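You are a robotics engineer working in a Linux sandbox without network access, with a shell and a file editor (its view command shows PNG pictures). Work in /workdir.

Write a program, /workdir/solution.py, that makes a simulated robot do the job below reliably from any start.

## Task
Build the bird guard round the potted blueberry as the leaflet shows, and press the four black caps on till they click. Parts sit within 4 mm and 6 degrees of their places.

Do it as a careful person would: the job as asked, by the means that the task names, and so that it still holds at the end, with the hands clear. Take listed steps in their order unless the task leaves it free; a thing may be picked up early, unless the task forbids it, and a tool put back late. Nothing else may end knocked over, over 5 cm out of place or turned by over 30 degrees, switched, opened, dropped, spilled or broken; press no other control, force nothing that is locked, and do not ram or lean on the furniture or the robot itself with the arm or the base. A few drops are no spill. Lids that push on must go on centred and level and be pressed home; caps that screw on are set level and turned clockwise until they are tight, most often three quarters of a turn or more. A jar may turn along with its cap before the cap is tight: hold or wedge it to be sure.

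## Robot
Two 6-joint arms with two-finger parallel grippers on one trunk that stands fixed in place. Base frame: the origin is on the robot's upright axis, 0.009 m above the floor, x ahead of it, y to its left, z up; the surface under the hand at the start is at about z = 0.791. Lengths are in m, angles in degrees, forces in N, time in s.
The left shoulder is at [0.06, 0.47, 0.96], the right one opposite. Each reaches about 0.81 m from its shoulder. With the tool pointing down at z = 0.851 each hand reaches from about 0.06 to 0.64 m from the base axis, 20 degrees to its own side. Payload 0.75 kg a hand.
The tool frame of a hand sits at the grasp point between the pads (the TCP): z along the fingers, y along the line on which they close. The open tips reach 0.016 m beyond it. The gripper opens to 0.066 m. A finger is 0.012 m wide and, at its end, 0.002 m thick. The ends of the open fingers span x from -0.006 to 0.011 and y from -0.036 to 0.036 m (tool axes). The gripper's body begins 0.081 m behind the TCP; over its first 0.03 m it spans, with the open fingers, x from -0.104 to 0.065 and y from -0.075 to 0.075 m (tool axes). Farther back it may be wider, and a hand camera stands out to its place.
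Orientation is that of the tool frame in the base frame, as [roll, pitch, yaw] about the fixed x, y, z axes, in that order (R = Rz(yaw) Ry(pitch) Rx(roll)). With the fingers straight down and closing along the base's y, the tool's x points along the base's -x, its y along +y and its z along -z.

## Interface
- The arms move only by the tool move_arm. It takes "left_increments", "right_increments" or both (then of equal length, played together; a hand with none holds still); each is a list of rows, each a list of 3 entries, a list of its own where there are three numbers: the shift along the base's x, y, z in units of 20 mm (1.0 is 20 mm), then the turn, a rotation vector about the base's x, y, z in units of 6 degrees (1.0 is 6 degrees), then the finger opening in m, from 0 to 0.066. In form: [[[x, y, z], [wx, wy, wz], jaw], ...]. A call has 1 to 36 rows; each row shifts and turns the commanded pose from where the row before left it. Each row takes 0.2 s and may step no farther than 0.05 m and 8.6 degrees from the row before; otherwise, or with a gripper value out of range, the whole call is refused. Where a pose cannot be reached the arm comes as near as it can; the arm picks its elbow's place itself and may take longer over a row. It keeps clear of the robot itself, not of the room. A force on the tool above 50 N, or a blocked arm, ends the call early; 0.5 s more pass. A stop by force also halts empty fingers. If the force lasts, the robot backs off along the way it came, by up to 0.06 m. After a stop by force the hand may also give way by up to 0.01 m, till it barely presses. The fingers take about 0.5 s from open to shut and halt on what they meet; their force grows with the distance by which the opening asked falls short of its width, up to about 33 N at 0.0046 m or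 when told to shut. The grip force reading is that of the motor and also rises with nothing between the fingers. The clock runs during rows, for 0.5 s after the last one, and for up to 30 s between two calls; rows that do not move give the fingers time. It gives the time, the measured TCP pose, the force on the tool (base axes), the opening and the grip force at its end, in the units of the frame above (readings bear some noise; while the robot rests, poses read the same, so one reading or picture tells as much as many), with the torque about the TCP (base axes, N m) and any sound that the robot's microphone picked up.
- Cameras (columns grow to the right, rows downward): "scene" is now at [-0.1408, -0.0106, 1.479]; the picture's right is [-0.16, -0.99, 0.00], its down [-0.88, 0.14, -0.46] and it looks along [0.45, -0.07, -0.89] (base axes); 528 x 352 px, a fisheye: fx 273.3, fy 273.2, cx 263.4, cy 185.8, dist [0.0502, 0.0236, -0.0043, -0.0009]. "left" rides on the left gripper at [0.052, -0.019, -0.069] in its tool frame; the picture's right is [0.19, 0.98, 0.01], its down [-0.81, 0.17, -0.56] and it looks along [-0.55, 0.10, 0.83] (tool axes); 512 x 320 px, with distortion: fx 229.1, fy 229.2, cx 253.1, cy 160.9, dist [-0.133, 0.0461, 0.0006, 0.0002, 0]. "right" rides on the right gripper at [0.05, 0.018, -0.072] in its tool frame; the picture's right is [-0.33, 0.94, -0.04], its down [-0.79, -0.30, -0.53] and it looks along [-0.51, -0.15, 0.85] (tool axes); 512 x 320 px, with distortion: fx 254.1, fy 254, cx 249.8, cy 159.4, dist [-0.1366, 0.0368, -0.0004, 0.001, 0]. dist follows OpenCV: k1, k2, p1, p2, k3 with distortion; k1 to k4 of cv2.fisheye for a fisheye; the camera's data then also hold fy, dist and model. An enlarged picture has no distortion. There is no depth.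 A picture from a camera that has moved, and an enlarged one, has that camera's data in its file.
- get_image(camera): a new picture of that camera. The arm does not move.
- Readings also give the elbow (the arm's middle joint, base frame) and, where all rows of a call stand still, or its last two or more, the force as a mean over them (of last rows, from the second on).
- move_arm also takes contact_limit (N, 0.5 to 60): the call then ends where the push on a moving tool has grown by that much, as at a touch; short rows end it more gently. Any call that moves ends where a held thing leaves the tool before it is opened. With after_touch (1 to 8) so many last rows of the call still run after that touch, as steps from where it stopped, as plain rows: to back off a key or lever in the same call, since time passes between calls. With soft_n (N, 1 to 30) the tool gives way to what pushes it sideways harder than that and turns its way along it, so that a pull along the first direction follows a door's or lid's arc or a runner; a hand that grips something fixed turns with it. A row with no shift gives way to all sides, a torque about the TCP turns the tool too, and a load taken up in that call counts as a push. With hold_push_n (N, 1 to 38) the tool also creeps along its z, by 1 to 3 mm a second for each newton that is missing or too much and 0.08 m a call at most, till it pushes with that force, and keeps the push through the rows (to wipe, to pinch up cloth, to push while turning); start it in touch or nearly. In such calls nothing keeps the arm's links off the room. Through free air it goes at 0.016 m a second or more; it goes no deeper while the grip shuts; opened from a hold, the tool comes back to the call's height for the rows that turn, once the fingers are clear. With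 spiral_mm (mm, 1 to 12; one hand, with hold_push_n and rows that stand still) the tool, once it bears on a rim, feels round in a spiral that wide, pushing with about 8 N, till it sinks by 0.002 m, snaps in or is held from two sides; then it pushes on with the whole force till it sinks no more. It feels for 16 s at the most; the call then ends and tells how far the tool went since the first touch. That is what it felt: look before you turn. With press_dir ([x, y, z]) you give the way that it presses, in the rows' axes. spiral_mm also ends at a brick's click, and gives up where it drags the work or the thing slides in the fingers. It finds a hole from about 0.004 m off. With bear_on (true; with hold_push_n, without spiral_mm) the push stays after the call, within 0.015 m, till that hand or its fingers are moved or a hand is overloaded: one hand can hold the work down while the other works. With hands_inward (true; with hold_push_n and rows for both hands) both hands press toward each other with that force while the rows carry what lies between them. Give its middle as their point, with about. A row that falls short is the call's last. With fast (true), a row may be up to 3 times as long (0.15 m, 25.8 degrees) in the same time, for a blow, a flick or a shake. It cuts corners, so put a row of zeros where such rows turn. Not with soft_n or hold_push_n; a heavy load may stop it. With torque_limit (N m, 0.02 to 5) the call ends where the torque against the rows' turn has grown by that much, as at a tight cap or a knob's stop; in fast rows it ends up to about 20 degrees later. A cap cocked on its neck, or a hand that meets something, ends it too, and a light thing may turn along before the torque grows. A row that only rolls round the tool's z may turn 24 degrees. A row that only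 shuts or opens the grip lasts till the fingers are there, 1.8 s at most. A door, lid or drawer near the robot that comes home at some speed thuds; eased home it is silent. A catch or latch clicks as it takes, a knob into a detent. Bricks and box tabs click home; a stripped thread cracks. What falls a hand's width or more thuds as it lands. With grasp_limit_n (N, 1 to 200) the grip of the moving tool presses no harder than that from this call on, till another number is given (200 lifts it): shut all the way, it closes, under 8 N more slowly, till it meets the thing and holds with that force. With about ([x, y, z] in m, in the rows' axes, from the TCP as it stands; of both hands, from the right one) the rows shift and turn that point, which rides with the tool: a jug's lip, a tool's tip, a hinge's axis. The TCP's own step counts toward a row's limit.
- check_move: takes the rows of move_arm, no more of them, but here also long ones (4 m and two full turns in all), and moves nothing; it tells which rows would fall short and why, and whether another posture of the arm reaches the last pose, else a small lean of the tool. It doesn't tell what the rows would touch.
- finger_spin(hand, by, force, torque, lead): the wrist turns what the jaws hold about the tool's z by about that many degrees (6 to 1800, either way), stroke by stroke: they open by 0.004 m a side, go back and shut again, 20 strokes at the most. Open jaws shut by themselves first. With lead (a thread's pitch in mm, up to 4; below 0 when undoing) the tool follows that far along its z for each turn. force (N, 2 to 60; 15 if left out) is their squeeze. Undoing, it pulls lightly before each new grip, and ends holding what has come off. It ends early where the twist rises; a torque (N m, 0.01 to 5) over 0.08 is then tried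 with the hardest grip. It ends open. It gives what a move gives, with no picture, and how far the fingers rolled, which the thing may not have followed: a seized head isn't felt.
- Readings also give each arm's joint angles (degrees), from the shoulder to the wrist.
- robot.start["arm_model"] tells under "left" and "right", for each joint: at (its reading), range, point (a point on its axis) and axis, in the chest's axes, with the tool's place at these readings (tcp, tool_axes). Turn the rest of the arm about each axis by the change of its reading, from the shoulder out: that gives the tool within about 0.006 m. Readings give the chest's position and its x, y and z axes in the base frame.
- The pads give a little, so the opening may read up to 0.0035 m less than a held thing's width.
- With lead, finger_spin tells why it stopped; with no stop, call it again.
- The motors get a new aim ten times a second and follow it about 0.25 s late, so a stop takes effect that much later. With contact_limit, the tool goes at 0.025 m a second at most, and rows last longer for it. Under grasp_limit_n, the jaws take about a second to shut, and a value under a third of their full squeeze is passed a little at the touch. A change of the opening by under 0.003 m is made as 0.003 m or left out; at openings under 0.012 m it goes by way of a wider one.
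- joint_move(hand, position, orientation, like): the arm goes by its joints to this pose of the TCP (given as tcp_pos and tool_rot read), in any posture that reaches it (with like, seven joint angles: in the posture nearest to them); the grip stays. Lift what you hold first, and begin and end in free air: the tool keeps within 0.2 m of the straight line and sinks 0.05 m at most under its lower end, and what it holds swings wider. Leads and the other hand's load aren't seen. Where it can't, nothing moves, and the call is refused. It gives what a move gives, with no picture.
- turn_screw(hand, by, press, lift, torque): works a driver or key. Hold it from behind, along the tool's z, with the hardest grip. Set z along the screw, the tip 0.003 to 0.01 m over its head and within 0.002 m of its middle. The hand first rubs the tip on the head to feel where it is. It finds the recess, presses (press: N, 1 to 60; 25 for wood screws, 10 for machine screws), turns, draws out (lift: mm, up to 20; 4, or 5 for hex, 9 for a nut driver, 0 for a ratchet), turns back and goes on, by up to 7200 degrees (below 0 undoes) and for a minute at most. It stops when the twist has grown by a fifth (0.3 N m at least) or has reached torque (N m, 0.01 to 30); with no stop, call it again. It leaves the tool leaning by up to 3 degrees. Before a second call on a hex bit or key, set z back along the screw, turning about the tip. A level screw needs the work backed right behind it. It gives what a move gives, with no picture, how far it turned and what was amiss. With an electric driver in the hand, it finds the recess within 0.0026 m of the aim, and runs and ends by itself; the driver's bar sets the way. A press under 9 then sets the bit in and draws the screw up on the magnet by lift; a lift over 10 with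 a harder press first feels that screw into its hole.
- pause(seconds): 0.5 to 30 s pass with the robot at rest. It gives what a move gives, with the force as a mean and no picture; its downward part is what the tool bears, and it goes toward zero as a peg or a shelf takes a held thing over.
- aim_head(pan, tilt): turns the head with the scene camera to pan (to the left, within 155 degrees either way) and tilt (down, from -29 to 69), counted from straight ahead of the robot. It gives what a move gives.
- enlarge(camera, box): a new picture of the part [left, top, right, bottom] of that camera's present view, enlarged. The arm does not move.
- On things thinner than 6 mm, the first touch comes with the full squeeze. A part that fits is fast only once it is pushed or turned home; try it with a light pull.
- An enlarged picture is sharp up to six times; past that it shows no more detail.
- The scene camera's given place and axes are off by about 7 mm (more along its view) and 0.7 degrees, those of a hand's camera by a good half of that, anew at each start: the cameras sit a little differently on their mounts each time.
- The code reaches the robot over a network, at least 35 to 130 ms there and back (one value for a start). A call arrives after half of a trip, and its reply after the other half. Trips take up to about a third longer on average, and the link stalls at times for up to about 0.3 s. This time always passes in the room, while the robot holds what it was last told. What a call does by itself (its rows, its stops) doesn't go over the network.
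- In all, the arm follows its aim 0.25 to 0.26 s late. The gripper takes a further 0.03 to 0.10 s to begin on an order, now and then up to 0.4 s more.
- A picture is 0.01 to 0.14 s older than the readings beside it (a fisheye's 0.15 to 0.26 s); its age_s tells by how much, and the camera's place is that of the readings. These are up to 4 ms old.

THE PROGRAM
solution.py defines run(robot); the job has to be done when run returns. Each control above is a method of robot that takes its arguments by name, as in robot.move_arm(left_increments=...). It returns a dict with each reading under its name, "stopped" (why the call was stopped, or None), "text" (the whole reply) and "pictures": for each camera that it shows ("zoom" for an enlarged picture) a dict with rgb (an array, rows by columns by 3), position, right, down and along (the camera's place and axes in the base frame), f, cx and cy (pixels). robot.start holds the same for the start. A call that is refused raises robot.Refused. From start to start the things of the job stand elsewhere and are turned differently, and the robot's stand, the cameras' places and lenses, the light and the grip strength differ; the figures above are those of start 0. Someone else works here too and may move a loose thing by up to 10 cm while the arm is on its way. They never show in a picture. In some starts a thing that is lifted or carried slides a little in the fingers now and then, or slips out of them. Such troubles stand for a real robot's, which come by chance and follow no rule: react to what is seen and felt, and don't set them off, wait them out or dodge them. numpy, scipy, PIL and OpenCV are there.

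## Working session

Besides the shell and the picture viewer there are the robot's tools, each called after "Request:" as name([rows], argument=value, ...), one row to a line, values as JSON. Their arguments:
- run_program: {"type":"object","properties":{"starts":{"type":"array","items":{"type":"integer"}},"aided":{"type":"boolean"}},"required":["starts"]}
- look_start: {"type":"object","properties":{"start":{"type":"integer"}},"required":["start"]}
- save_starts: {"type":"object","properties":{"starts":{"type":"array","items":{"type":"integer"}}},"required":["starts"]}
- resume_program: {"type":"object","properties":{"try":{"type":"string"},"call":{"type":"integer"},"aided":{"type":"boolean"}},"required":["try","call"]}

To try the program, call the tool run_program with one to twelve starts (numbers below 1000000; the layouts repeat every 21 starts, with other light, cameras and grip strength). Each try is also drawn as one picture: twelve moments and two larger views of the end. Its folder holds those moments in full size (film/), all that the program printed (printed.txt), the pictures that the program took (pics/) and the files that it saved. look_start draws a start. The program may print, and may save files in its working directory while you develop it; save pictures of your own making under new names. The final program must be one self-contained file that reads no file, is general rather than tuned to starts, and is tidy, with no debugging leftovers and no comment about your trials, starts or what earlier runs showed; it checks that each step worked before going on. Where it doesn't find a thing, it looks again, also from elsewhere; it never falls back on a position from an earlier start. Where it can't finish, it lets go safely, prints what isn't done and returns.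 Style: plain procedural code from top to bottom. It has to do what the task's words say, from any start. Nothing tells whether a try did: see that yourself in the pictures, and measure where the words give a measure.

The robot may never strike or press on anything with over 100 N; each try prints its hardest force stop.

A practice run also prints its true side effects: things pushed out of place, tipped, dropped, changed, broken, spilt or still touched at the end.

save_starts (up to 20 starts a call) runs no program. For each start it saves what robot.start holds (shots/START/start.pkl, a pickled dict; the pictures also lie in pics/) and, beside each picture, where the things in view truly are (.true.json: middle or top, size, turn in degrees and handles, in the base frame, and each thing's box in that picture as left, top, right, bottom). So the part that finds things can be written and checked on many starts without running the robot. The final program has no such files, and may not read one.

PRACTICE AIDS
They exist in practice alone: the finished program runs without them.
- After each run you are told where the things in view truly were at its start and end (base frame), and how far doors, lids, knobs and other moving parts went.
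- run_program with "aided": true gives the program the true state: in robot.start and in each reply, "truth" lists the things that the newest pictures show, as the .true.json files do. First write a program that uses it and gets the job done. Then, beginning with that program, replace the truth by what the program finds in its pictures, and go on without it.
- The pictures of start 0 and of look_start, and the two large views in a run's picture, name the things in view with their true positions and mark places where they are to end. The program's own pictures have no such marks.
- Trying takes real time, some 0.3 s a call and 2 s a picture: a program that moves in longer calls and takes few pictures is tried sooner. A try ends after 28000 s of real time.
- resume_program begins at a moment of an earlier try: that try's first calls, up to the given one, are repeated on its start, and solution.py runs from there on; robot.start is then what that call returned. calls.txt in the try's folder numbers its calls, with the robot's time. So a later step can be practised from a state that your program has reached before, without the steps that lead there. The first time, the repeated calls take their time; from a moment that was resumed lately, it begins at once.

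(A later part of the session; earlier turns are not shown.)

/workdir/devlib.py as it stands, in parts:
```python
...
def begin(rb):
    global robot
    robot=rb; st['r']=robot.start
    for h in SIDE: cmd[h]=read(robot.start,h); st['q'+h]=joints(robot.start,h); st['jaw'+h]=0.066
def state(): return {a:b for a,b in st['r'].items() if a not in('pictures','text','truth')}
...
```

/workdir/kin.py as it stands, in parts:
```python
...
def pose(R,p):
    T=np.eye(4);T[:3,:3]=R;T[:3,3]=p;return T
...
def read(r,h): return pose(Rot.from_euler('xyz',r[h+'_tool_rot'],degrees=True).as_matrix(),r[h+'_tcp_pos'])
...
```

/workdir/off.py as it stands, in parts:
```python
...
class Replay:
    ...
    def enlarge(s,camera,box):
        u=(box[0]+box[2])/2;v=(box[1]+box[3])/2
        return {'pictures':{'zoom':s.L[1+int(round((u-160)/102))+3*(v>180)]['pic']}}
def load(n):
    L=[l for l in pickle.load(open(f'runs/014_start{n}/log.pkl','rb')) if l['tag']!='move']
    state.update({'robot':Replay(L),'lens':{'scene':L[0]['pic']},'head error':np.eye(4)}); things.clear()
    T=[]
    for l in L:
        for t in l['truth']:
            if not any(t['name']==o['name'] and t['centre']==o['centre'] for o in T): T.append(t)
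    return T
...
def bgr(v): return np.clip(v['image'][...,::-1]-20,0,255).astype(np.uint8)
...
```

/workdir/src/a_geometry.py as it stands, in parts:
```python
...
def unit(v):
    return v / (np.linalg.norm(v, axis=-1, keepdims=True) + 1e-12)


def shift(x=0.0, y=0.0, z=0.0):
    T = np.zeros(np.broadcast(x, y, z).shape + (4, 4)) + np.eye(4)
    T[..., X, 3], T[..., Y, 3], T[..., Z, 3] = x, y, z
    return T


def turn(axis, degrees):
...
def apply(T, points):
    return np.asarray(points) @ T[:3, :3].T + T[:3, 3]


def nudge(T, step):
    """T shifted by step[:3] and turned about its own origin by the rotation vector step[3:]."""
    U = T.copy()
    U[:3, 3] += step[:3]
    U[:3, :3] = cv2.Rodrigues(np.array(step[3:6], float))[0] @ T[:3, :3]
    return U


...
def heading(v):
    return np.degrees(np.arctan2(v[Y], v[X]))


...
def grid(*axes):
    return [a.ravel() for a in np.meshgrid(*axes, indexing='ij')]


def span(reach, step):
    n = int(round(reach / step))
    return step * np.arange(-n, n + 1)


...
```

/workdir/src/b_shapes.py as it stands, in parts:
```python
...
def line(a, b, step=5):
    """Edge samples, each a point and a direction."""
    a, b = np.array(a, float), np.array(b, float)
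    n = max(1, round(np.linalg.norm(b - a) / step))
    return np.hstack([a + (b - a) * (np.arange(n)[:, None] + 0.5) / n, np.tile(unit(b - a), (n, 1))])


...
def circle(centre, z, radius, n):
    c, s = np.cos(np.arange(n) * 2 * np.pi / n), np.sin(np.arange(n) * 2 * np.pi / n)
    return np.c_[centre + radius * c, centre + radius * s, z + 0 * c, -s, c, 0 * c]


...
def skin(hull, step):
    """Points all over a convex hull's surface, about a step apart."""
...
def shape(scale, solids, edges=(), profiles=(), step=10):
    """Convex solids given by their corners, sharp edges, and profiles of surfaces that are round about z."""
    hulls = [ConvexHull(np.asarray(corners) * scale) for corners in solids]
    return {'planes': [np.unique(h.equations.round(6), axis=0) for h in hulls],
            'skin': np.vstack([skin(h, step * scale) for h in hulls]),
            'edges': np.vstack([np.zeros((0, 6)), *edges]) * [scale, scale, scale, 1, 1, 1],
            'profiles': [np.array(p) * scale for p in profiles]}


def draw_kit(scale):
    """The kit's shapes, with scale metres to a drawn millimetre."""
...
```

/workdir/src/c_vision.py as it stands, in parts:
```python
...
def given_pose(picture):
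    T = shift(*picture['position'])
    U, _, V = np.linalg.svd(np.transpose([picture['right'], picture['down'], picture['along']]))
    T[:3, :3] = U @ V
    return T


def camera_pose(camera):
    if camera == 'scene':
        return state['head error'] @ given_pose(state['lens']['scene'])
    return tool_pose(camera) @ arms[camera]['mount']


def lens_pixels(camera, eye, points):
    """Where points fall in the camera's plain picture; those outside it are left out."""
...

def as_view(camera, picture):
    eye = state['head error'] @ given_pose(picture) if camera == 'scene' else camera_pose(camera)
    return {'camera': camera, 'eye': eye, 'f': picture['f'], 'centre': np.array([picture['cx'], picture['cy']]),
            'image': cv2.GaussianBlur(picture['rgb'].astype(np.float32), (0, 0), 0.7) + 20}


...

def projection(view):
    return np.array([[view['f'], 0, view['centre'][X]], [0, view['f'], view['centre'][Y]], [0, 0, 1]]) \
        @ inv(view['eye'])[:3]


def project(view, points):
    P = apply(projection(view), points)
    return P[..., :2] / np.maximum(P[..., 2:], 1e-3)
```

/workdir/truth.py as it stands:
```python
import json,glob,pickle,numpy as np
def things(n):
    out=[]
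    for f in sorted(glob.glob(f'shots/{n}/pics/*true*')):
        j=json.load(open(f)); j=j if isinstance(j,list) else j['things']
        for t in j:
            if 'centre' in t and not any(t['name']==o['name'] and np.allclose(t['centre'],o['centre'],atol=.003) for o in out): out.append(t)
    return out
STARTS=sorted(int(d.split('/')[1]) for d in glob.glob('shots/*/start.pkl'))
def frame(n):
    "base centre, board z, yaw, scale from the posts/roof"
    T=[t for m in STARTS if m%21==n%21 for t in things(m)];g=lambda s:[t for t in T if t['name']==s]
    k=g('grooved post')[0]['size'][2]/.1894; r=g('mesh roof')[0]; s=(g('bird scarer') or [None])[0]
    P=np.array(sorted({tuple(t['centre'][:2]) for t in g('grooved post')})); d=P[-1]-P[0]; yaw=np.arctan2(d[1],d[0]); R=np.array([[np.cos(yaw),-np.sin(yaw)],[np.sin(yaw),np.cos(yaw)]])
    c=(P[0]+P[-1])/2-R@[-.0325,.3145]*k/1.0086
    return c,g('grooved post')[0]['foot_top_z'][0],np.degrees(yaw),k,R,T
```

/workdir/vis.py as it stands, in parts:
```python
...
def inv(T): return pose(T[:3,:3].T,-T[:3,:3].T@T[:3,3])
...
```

View /workdir/v/a.png

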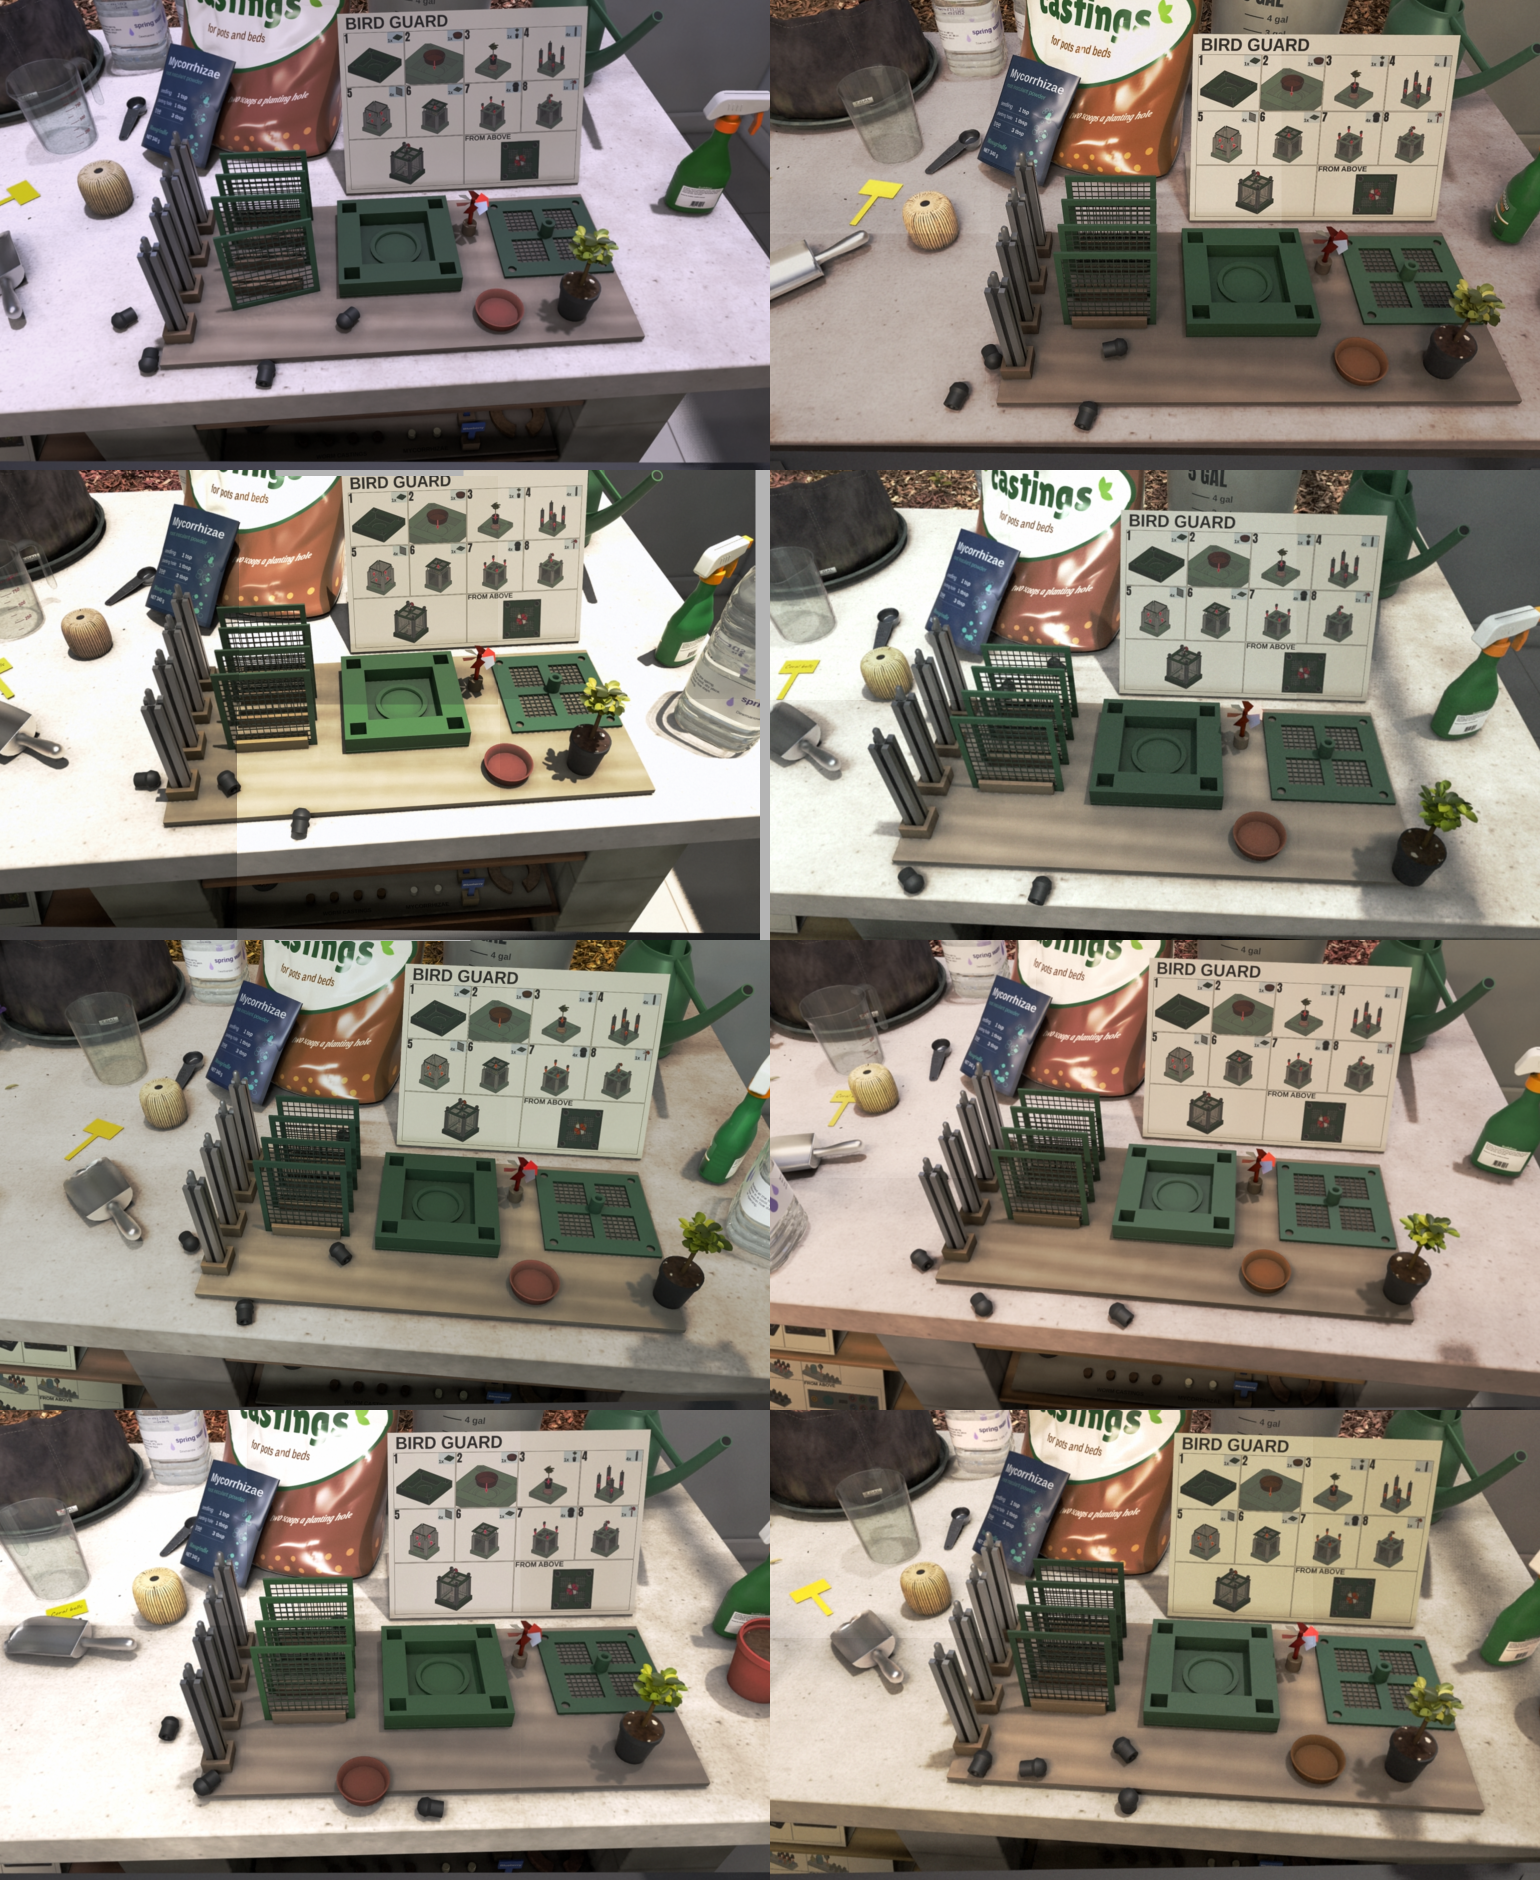

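```bash
cd /workdir && python3 - <<'E'
s=open('src/c_vision.py').read()
a=s.index("def as_view");b=s.index("def projection")
s=s[:a]+'''def enlarged(camera, middle, half, distance):
    """A view of part of the camera's picture, no finer than half a millimetre a pixel at that distance."""
    box = [int(v) for v in (*(middle - half), *(middle + half))]
    picture = state['robot'].enlarge(camera=camera, box=box)['pictures']['zoom']
    shrink = min(1, distance / 0.00045 / picture['f'])
    image = cv2.resize(picture['rgb'].astype(np.float32), None, fx=shrink, fy=shrink, interpolation=cv2.INTER_AREA)
    return {'camera': camera, 'image': cv2.GaussianBlur(image, (0, 0), 0.7) + 20, 'f': picture['f'] * shrink,
            'centre': (np.array([picture['cx'], picture['cy']]) + 0.5) * shrink - 0.5,
            'eye': state['head error'] @ given_pose(picture) if camera == 'scene' else camera_pose(camera)}


def snap(camera, points, margin=0.015):
    """An enlarged view of these points, or None if they lie outside the camera's picture."""
    lens, eye = state['lens'][camera], camera_pose(camera)
    pixels = lens_pixels(camera, eye, points)
    if len(pixels) < 0.15 * len(points):
        return None
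    size = np.array(lens['rgb'].shape[1::-1])
    distance = np.linalg.norm(np.mean(points, 0) - eye[:3, 3])
    half = np.minimum(np.maximum(np.ptp(pixels, axis=0) / 2 + margin * lens['f'] / distance, 40), size / 2)
    return enlarged(camera, np.clip((pixels.min(0) + pixels.max(0)) / 2, half, size - half), half, distance)


def overview():
    """One sharp view of the whole work space, blended from enlarged pictures."""
    lens = state['lens']['scene']
    whole = {'camera': 'scene', 'eye': camera_pose('scene'), 'f': 1200, 'centre': np.array([770, 470])}
    total = np.full((940, 1540, 4), 1e-6, np.float32) * np.float32([200, 200, 200, 1])
    for offset in zip(*grid((-102, 0, 102), (-54, 48))):
        tile = enlarged('scene', np.add([lens['cx'], lens['cy']], offset), 58, 1)
        weight = np.outer(*[np.bartlett(n) for n in tile['image'].shape[:2]]).astype(np.float32)
        total += cv2.warpPerspective(np.dstack([tile['image'] * weight[..., None], weight]),
                                     projection(whole)[:, :3] @ inv(projection(tile)[:, :3]), total.shape[1::-1])
    whole['image'] = total[..., :3] / total[..., 3:]
    return whole


'''+s[b:]+'''

# ---------------------------------------------------------------- what a camera should see

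def body(thing):
    return apply(thing['pose'], shapes[thing['kind']]['skin'])


def walls(solid_things, grow=0.0):
    """The planes of all their convex solids, and where each solid's planes begin."""
    planes = [np.zeros((0, 4))]
    for thing, extra in zip(solid_things, np.broadcast_to(grow, len(solid_things))):
        back = inv(thing['pose'])
        planes += [p @ back - [0, 0, 0, extra] for p in shapes[thing['kind']]['planes']]
    return np.vstack(planes).astype(np.float32), np.cumsum([len(p) for p in planes])[:-1]


def hidden(eye, points, blockers, target=None):
    """Which points the blockers hide from the eye."""
    middle = points.mean(0)
    ray, radius = unit(middle - eye), np.linalg.norm(points - middle, axis=1).max()
    near = [t for t in blockers if np.linalg.norm(np.cross(apply(t['pose'], shapes[t['kind']]['middle']) - eye, ray))
            < radius + shapes[t['kind']]['radius']]
    if not near:
        return np.zeros(len(points), bool)
    planes, first = walls(near, [0.003 if 'hand' in t else -0.0002 if t is target else -0.001 for t in near])
    a = planes[:, :3] @ np.float32(eye) + planes[:, 3]
    b = np.float32(points) @ planes[:, :3].T + planes[:, 3]
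    crossing = a / (a - b + 1e-12)
    enter = np.maximum.reduceat(np.where(a > 0, np.where(b > 0, 2, crossing), 0), first, axis=1)
    leave = np.minimum.reduceat(np.where((a <= 0) & (b > 0), crossing, 1), first, axis=1)
    return (enter < leave).any(1)


def contour(profile, eye):
    """Edge samples along the outline of a round surface, as seen from the eye."""
    edges = []
    for (r0, z0), (r1, z1) in zip(profile, profile[1:]):
        cosine = (r0 + (r1 - r0) / (z1 - z0) * (eye[Z] - z0)) / (np.hypot(eye[X], eye[Y]) + 1e-9)
        if abs(cosine) < 0.98:
            for a in np.arctan2(eye[Y], eye[X]) + np.arccos(cosine) * np.array([-1, 1]):
                d = np.array([np.cos(a), np.sin(a)])
                edges.append(line([*r0 * d, z0], [*r1 * d, z1], 0.0018))
    return edges


def outline(view, kind, pose, blockers=()):
    """The visible edge samples of a thing: their points and directions in its own frame."""
    eye, target = view['eye'][:3, 3], {'kind': kind, 'pose': pose}
    edges = np.vstack([shapes[kind]['edges']]
                      + [e for profile in shapes[kind]['profiles'] for e in contour(profile, apply(inv(pose), eye))])
    return edges[~hidden(eye, apply(pose, edges[:, :3]), [target, *blockers], target)]


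def draw_edges(view, pose, edges):
    """Where edge samples fall in a view, their normals there, and which of them lie inside it."""
    pixels = project(view, apply(pose, edges[:, :3]))
    normals = unit(project(view, apply(pose, edges[:, :3] + 1e-4 * edges[:, 3:])) - pixels)[:, ::-1] * [1, -1]
    inside = ((pixels > 3) & (pixels < np.array(view['image'].shape[1::-1]) - 4)).all(1)
    return pixels, normals, inside & (apply(inv(view['eye']) @ pose, edges[:, :3])[:, Z] > 0.03)


# ---------------------------------------------------------------- matching shapes to pictures

def edge_field(view, blur):
    """Per pixel, the edges' direction nearby as a doubled angle; of length 1 where it is clear."""
    if 'edges' not in view:
        image = np.log(view['image'])
        gx, gy = cv2.Scharr(image, -1, 1, 0) / 32, cv2.Scharr(image, -1, 0, 1) / 32
        mean = np.full(3, 1 / 3, np.float32)
        field = np.dstack([(gx * gx - gy * gy) @ mean, 2 * (gx * gy) @ mean, (gx * gx + gy * gy) @ mean])
        floor = max(0.012 ** 2, 6 * np.percentile(field[::3, ::3, 2], 35))
        view['edges'] = field / (field[..., 2:] + np.float32(3 * floor))
    if blur not in view:
        field = cv2.GaussianBlur(view['edges'], (0, 0), blur)
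        view[blur] = field[..., :2] / (field[..., 2:] * 0.8 + 0.2)
    return view[blur]


def agreement(view, field, edges, pose, poses):
    """Summed over the edge samples, how well they lie on the field's edges, for poses turned about like pose."""
    _, n, _ = draw_edges(view, pose, edges)
    doubled = np.float32([n[:, X] ** 2 - n[:, Y] ** 2, 2 * n[:, X] * n[:, Y]]).T.ravel()
    points = np.float32(np.c_[edges[:, :3], np.ones(len(edges))].T)
    sums = []
    for part in np.array_split(poses, len(poses) // 2000 + 1):
        P = (np.float32(projection(view) @ part).reshape(-1, 4) @ points).reshape(len(part), 3, -1)
        depth = np.maximum(P[:, Z], 1e-3)
        found = cv2.remap(field, P[:, X] / depth, P[:, Y] / depth, cv2.INTER_LINEAR)
        sums.append(found.reshape(len(part), -1) @ doubled)
    return np.concatenate(sums)


def rate(views, kind, poses, blur, blockers):
    """The mean agreement for each of several poses near the first one, and the number of samples seen."""
    total, count = np.zeros(len(poses)), 0
    for view in views:
        edges = outline(view, kind, poses[0], blockers)
        edges = edges[draw_edges(view, poses[0], edges)[2]]
        if len(edges):
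            total += agreement(view, edge_field(view, blur), edges, poses[0], poses)
            count += len(edges)
    return total / max(count, 15), count


def scatter(poses, freedom, about, count):
    """The poses, followed by random ones near them; each row of freedom is a typical step about that point."""
    steps = chance.normal(size=(count, len(freedom))) @ freedom
    moves = shift(*(about + steps[:, :3]).T)
    moves[:, :3, :3] = Rotation.from_rotvec(steps[:, 3:]).as_matrix()
    return np.concatenate([poses, moves @ shift(*-about) @ poses[np.arange(count) % len(poses)]])


def home_in(views, kind, pose, freedom, blockers, about=None):
    """The pose that agrees best with the views, by a random search from coarse to fine."""
    about = apply(pose, shapes[kind]['middle']) if about is None else about
    poses = pose[None]
    for size, blur, count, keep in ((1, 3, 1500, 40), (0.3, 2, 1000, 25), (0.12, 1, 700, 8), (0.04, 1, 300, 1)):
        poses = scatter(poses, size * freedom, about, count)
        poses = poses[np.argsort(-rate(views, kind, poses, blur, blockers)[0])[:keep]]
    return poses[0]


def nearest_edges(view, pixels, normals, reach):
    """Along each normal: the offset to the likeliest edge within reach, and its weight."""
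    offsets = span(reach + 1.5, 0.5)
    colours = 0
    for along in range(-2, 3):
        at = np.float32((pixels + along * normals[:, ::-1] * [1, -1])[:, None] + normals[:, None] * offsets[:, None])
        colours = colours + cv2.remap(view['image'], at, None, cv2.INTER_LINEAR, borderMode=cv2.BORDER_REPLICATE)
    slope = np.sqrt((((colours[:, 2:] - colours[:, :-2]) / colours.mean(1, keepdims=True)) ** 2).mean(2))
    a, b, c = slope[:, :-2], slope[:, 1:-1], slope[:, 2:]
    peak = (b >= a) & (b > c) & (b > 0.012)
    where = np.where(peak, offsets[2:-2] + 0.25 * (a - c) / np.minimum(a - 2 * b + c, -1e-9), 0)
    weight = np.minimum(b / 0.06, 1) * peak
    best = np.arange(len(pixels)), (weight * np.exp(-1.4 * (where / reach) ** 2)).argmax(1)
    return where[best], weight[best]


def fit(views, freedoms, blockers, reaches=(4, 3, 2, 2), play=(0.0007, 0.003)):
    """Move things onto their edges. freedoms pairs each with its typical steps; hand cameras have some play."""
    sizes = [len(f) for _, f in freedoms] + [6 * (v['camera'] != 'scene') for v in views]
    slots = [slice(end - n, end) for n, end in zip(sizes, np.cumsum(sizes))]
    wobble = np.repeat(play, 3)
    total = np.zeros(sum(sizes))
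    for reach in reaches:
        rows, misses, weights = [np.zeros((0, len(total)))], [[]], [[]]
        for view, view_slot in zip(views, slots[len(freedoms):]):
            for (thing, freedom), slot in zip(freedoms, slots):
                edges = outline(view, thing['kind'], thing['pose'], [t for t in blockers if t is not thing])
                pixels, normals, inside = draw_edges(view, thing['pose'], edges)
                if not inside.any():
                    continue
                points, pixels, normals = apply(thing['pose'], edges[inside, :3]), pixels[inside], normals[inside]
                M = projection(view)
                slope = (normals @ M[:2, :3] - (normals * pixels).sum(1)[:, None] * M[Z, :3]) / apply(M, points)[:, 2:]
                J = np.zeros((len(points), len(total)))
                J[:, slot] = np.c_[slope, np.cross(points - thing['pose'][:3, 3], slope)] @ freedom.T
                if view['camera'] != 'scene':
                    J[:, view_slot] = -np.c_[slope, np.cross(points - view['eye'][:3, 3], slope)] * wobble
                miss, weight = nearest_edges(view, pixels, normals, reach)
                rows.append(J)
                misses.append(miss)
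                weights.append(weight)
        J, miss, weight = np.vstack(rows), np.concatenate(misses), np.concatenate(weights)
        step = np.zeros(len(total))
        for width in np.geomspace(reach / 1.5, max(0.7, reach / 5), 6):
            w = weight / (1 + ((J @ step - miss) / width) ** 2) ** 2
            step = np.linalg.solve(J.T @ (J * w[:, None]) + np.eye(len(total)), J.T @ (w * miss) - total)
        total += step
        for (thing, freedom), slot in zip(freedoms, slots):
            thing['pose'] = nudge(thing['pose'], step[slot] @ freedom)
        for view, slot in zip(views, slots[len(freedoms):]):
            if view['camera'] != 'scene':
                view['eye'] = nudge(view['eye'], step[slot] * wobble)


def leeway(sideways, upward, tilt, yaw):
    """Typical steps of a standing thing, from mm and degrees."""
    return np.diag(np.r_[np.array([sideways, sideways, upward]) / 1000, np.radians([tilt, tilt, yaw])])
'''
open('src/c_vision.py','w').write(s)
s=open('src/b_shapes.py').read()
s=s.replace("""    return {'planes': [np.unique(h.equations.round(6), axis=0) for h in hulls],
            'skin': np.vstack([skin(h, step * scale) for h in hulls]),
""","""    points = np.vstack([skin(h, step * scale) for h in hulls])
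    middle = (points.min(0) + points.max(0)) / 2
    return {'planes': [np.unique(h.equations.round(6), axis=0) for h in hulls],
            'skin': points, 'middle': middle, 'radius': np.linalg.norm(points - middle, axis=1).max(),
""")
open('src/b_shapes.py','w').write(s)
E
cat > src/e_survey.py <<'E'
# ---------------------------------------------------------------- finding the parts

COLOUR = {'base': 'green', 'panel': 'green', 'roof': 'green', 'saucer': 'red', 'scarer': 'red',
          'plant': 'black', 'cap': 'black', 'post': 'grey'}
FOLD = {'base': 90, 'post': 90, 'roof': 90, 'panel': 180}  # the turn after which a part looks the same


def colour_mask(view, colour):
    """From 0 to 1, how well each pixel has that colour, with the bench taken as white."""
    image = cv2.blur(view['image'], (3, 3))
    r, g, b = cv2.split(np.log(image / state['white']))
    light, hue = (r + g + b) / 3, np.maximum(abs(r - g), abs(b - g))
    fits = {'green': lambda: (g - r - 0.04) / 0.1,
            'red': lambda: (r - g - 0.16) / 0.1,
            'grey': lambda: np.minimum((0.14 - hue) / 0.06, (-0.4 - light) / 0.3),
            'black': lambda: np.minimum((0.2 - hue) / 0.08, (-0.8 - light) / 0.3)}
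    return np.clip(fits[colour](), 0, 1)


def coloured_field(view, kind, blur, known):
    """The edge field near pixels of that kind's colour, less what the known things account for."""
    mask = colour_mask(view, COLOUR[kind])
    for thing in known:
        for corners in shapes[thing['kind']]['corners']:
            hull = cv2.convexHull(np.int32(project(view, apply(thing['pose'], corners)).round()))
            cv2.fillConvexPoly(mask, hull, 0)
            cv2.polylines(mask, [hull], True, 0, 3)
    mask = cv2.dilate(cv2.erode(mask, np.ones((3, 3))), np.ones((2 * blur + 5, 2 * blur + 5)))
    return edge_field(view, blur) * mask[..., None]


def sweep(view, kind, stances, spots, known, count=4):
    """The likeliest poses of a thing that stands in one of the stances, shifted to one of the spots."""
    field = coloured_field(view, kind, 3, known)
    found, scores = [], []
    for stance in stances:
        typical = shift(*spots[:, :3, 3].mean(0)) @ stance
        edges = chance.permutation(outline(view, kind, typical))
        poses = spots @ stance
        for samples, keep in ((28, len(spots) // 15 + 20), (250, 20)):
            score = agreement(view, field, edges[:samples], typical, poses) / len(edges[:samples])
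            best = np.argsort(-score)[:keep]
            poses, score = poses[best], score[best]
        found.append(poses)
        scores.append(score)
    poses = np.concatenate(found)[np.argsort(-np.concatenate(scores))]
    distinct = []
    while len(poses) and len(distinct) < count:
        distinct.append(poses[0])
        poses = poses[(np.linalg.norm(poses[:, :3, 3] - poses[0, :3, 3], axis=1) > 0.007)
                      | (np.abs(poses[:, :3, :3] - poses[0, :3, :3]).max((1, 2)) > 0.35)]
    return distinct


def best_match(views, kind, guesses, freedom, blockers):
    """Refine each guess; give the best pose and its agreement with the views."""
    results = []
    for guess in guesses:
        thing = {'kind': kind, 'pose': home_in(views, kind, guess, freedom, blockers)}
        fit(views, [(thing, freedom)], blockers, (3, 2, 2))
        results.append((thing['pose'], rate(views, kind, thing['pose'][None], 1, blockers)[0][0]))
    return max(results, key=lambda result: result[1])
E
sed -i "s/            'skin': points, 'middle'/            'corners': [h.points for h in hulls],\n            'skin': points, 'middle'/" src/b_shapes.py
cat >> off.py <<'E'
def overlay(v,ths,blockers=(),sc=1,im=None,gain=1.3):
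    if im is None: im=cv2.resize((255*(bgr(v)/255.)**(1/gain)).astype(np.uint8),None,fx=sc,fy=sc,interpolation=cv2.INTER_CUBIC)
    for t in ths:
        if not len(shapes[t['kind']]['edges']): continue
        p,n,i=draw_edges(v,t['pose'],outline(v,t['kind'],t['pose'],[b for b in blockers if b is not t]));p,n=p[i],n[i]
        if not len(p): continue
        o,w=nearest_edges(v,p,n,2)
        for a,oo,ww in zip(p,o,w): cv2.circle(im,tuple(np.round(((a+.5)*sc-.5)*8).astype(int).tolist()),7,(0,255,255) if ww>0 and abs(oo)<1 else (0,0,255),-1,cv2.LINE_AA,3)
    return im
NAME={'base':'guard base','post':'grooved post','panel':'mesh panel','roof':'mesh roof','saucer':'little saucer','plant':'potted blueberry','scarer':'bird scarer','cap':'post cap'}
E
cat > t10.py <<'E'
exec(open('off.py').read());exec(open('truth.py').read().replace('def things','def tthings').replace(' things(m)',' tthings(m)'))
ims=[]
for n in map(int,sys.argv[1:]):
    T=load(n);v=overview();state['white']=np.percentile(v['image'][300:800:4,::4].reshape(-1,3),80,axis=0).astype(np.float32)
    c,z,yaw,k,R,_=frame(n);t0=time.time();draw_kit(k/1000);s='%d kit %.1f'%(n,time.time()-t0)
    g=sweep(v,'base',turn(Z,span(44,4)),shift(*grid(.52+span(.16,.005),span(.3,.005),[z])),[],2)
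    B,sc=best_match([v],'base',g,leeway(8,8,.5,2),[]);s+=' base %.2f %.1fs'%(sc,time.time()-t0)
    Bt=shift(*c,z)@turn(Z,heading(B[:3,0]));v['eye']=Bt@inv(B)@v['eye'];things.append(dict(kind='base',pose=Bt))
    spots=shift(*grid(c[0]-.04+span(.2,.004),c[1]+span(.42,.004),[z]))
    for kind,cnt,st_,fr in(('saucer',1,[0],leeway(3,1,.1,0)),('plant',1,[0],leeway(3,1,.1,0)),('roof',1,span(44,4),leeway(3,1,.1,2)),('scarer',1,[0],leeway(3,1,1,0)),('post',4,span(40,20),leeway(3,1,.5,8)),('panel',4,span(87,6),leeway(3,1,1.5,3))):
        t0=time.time();s+='\n   '+kind
        for i in range(cnt):
            g=sweep(v,kind,turn(Z,st_),spots,things,3);P,sc=best_match([v],kind,g,fr,things);things.append(dict(kind=kind,pose=P))
            m=apply(P,shapes[kind]['middle']);e=min((m-t['centre'] for t in T if t['name']==NAME[kind]),key=np.linalg.norm);s+=' %.2f%s'%(sc,(1000*e).round().astype(int))
        s+=' %.1fs'%(time.time()-t0)
    print(s.replace('\n  ','',4));ims.append(overlay(v,things,things)[230:860,230:1540])
cv2.imwrite('v/a.png',tile(ims[:3],1))
E
python3 t10.py 0 3 33
```

```text
0 kit 0.1 base 0.87 0.4s saucer 0.92[ 3  0 -2] 0.1s plant 0.82[ 4  0 -1] 0.1s roof 0.69[2 0 0] 0.5s scarer 0.59[22 -6 -1] 0.1s
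   post 0.66[ 0 -3  2] 0.63[ 0 -3  0] 0.67[ 5 -1 -2] 0.69[ 2 -3  0] 0.7s
   panel 0.85[ 3 -1 -1] 0.74[ 3 -2  1] 0.87[ 6 -1 -2] 0.38[ 119 -575    1] 2.0s
3 kit 0.1 base 0.88 0.4s saucer 0.92[ 4  2 -2] 0.1s plant 0.83[3 2 0] 0.1s roof 0.68[ 3  1 -2] 0.5s scarer 0.54[24 -5 -1] 0.1s
   post 0.66[ 4 -2  0] 0.63[ 4 -2  0] 0.65[ 9  2 -2] 0.67[ 6  0 -1] 0.7s
   panel 0.62[ -2 -68  -2] 0.78[10  1  0] 0.83[7 0 0] 0.70[ 7 -3 -1] 2.0s
33 kit 0.1 base 0.84 0.4s saucer 0.89[ 4 -3 -1] 0.1s plant 0.82[ 6 -4  0] 0.1s roof 0.70[ 7 -1 -2] 0.5s scarer 0.58[20 -6  0] 0.1s
   post 0.62[17 -4  3] 0.53[14  3 -2] 0.56[15  2  0] 0.68[-2 -3  1] 0.6s
   panel 0.74[ 1 -2  2] 0.72[ 0 -1  1] 0.83[ 2  0 -1] 0.29[ -35 -624    0] 2.4s
```

View /workdir/v/a.png

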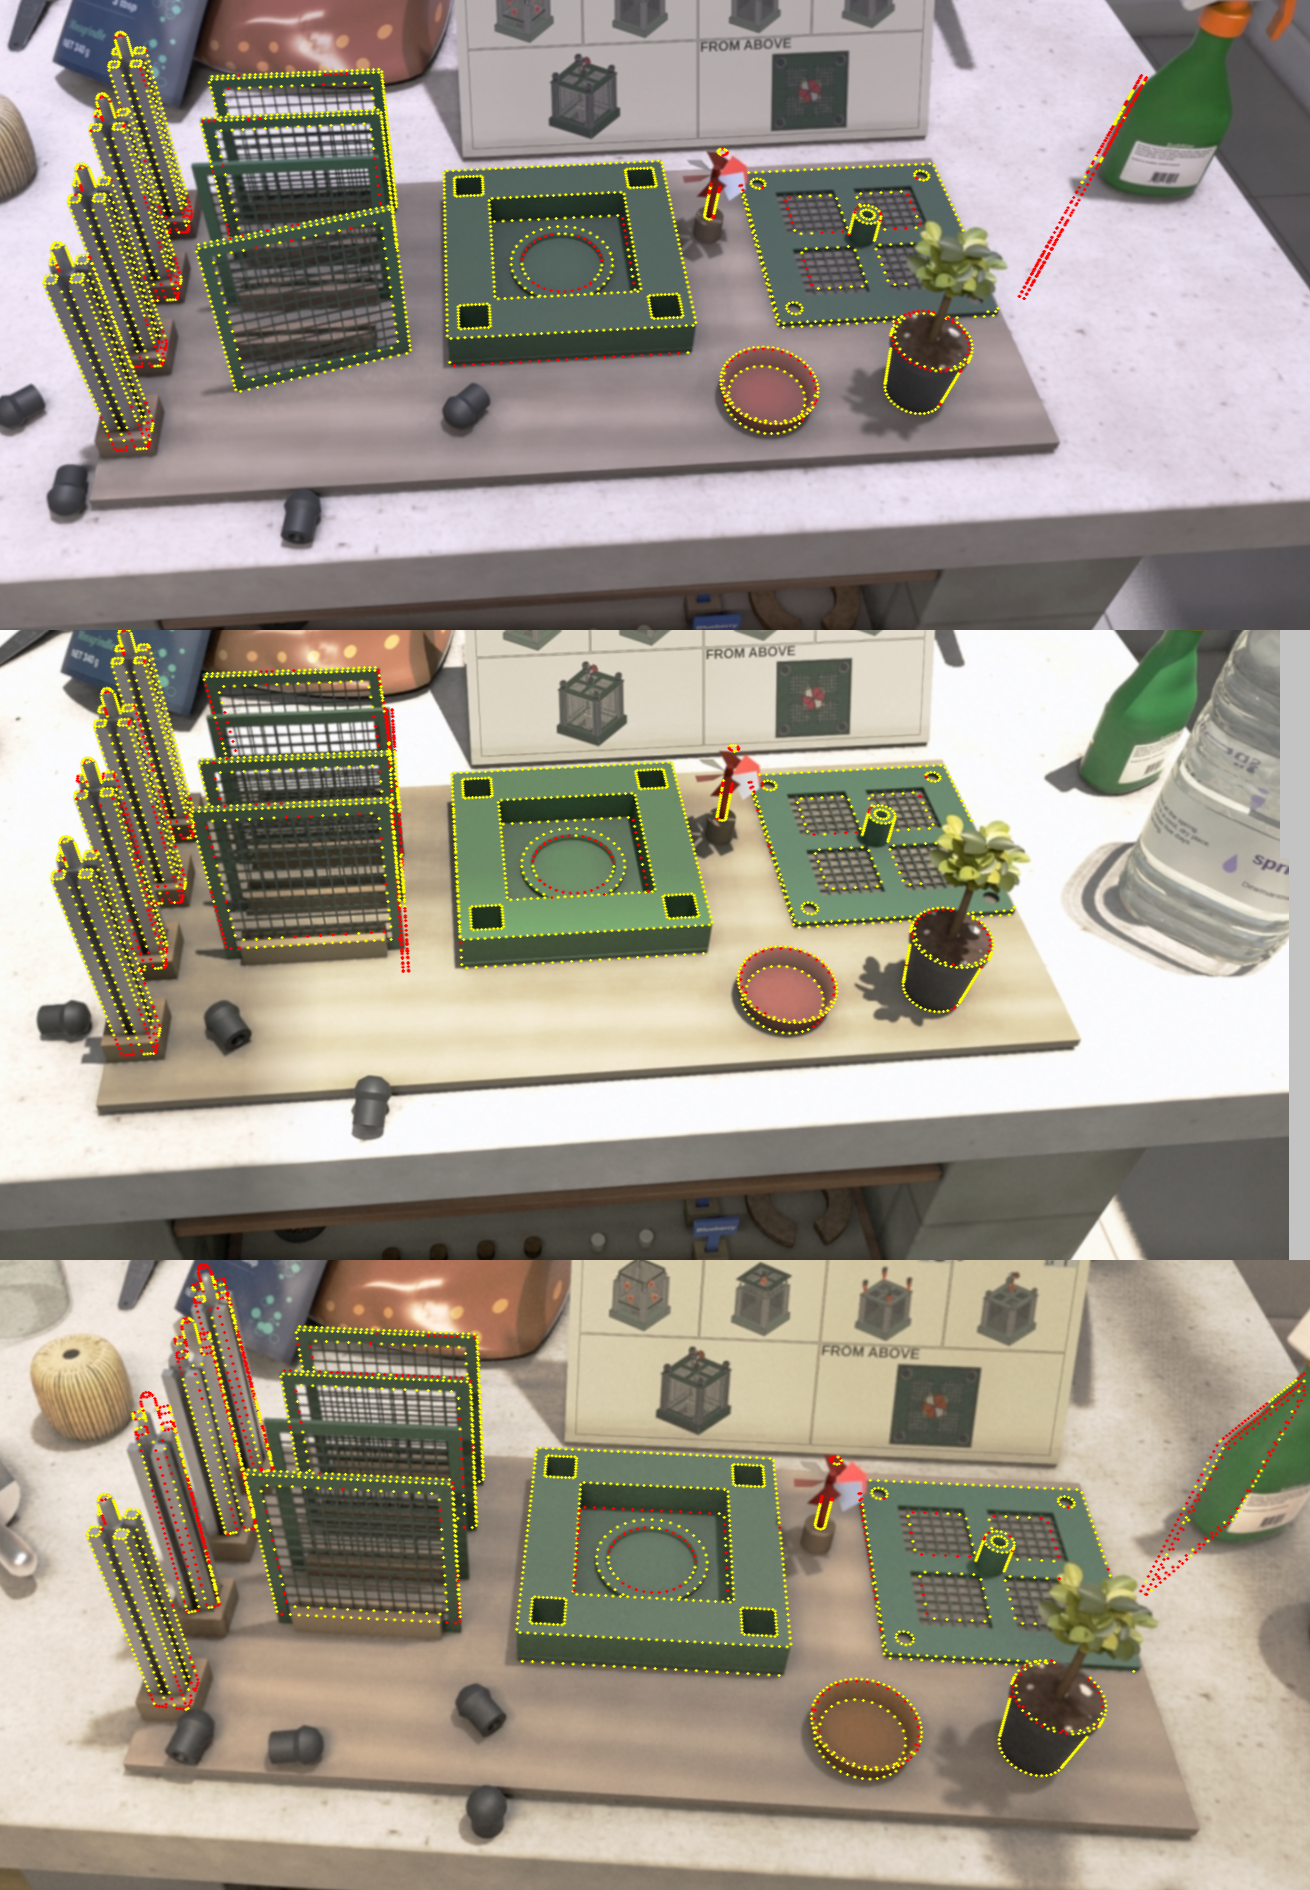

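```bash
cd /workdir && python3 - <<'E'
exec(open('off.py').read())
L={l['tag']:l for l in pickle.load(open('runs/009_start4/log.pkl','rb'))}
g=lambda im,p=.6:(255*(im[...,::-1]/255.)**p).astype(np.uint8)
top=np.hstack([g(L[t]['pic']['rgb'][::-1,::-1]) for t in ('cap','cap2','scarer')])
ims=[]
for n in (0,2,3,33):
    T=load(n);v=overview()
    for t in T:
        if t['name']=='post cap':
            u=project(v,np.array(t['centre'])).astype(int);im=bgr(v)[u[1]-48:u[1]+48,u[0]-48:u[0]+48];ims.append(cv2.resize((255*(im/255.)**.6).astype(np.uint8),None,fx=2,fy=2,interpolation=cv2.INTER_CUBIC))
cv2.imwrite('v/a.png',np.vstack([top,tile(ims[:16],8)]))
E
```

```text
(no output)
```

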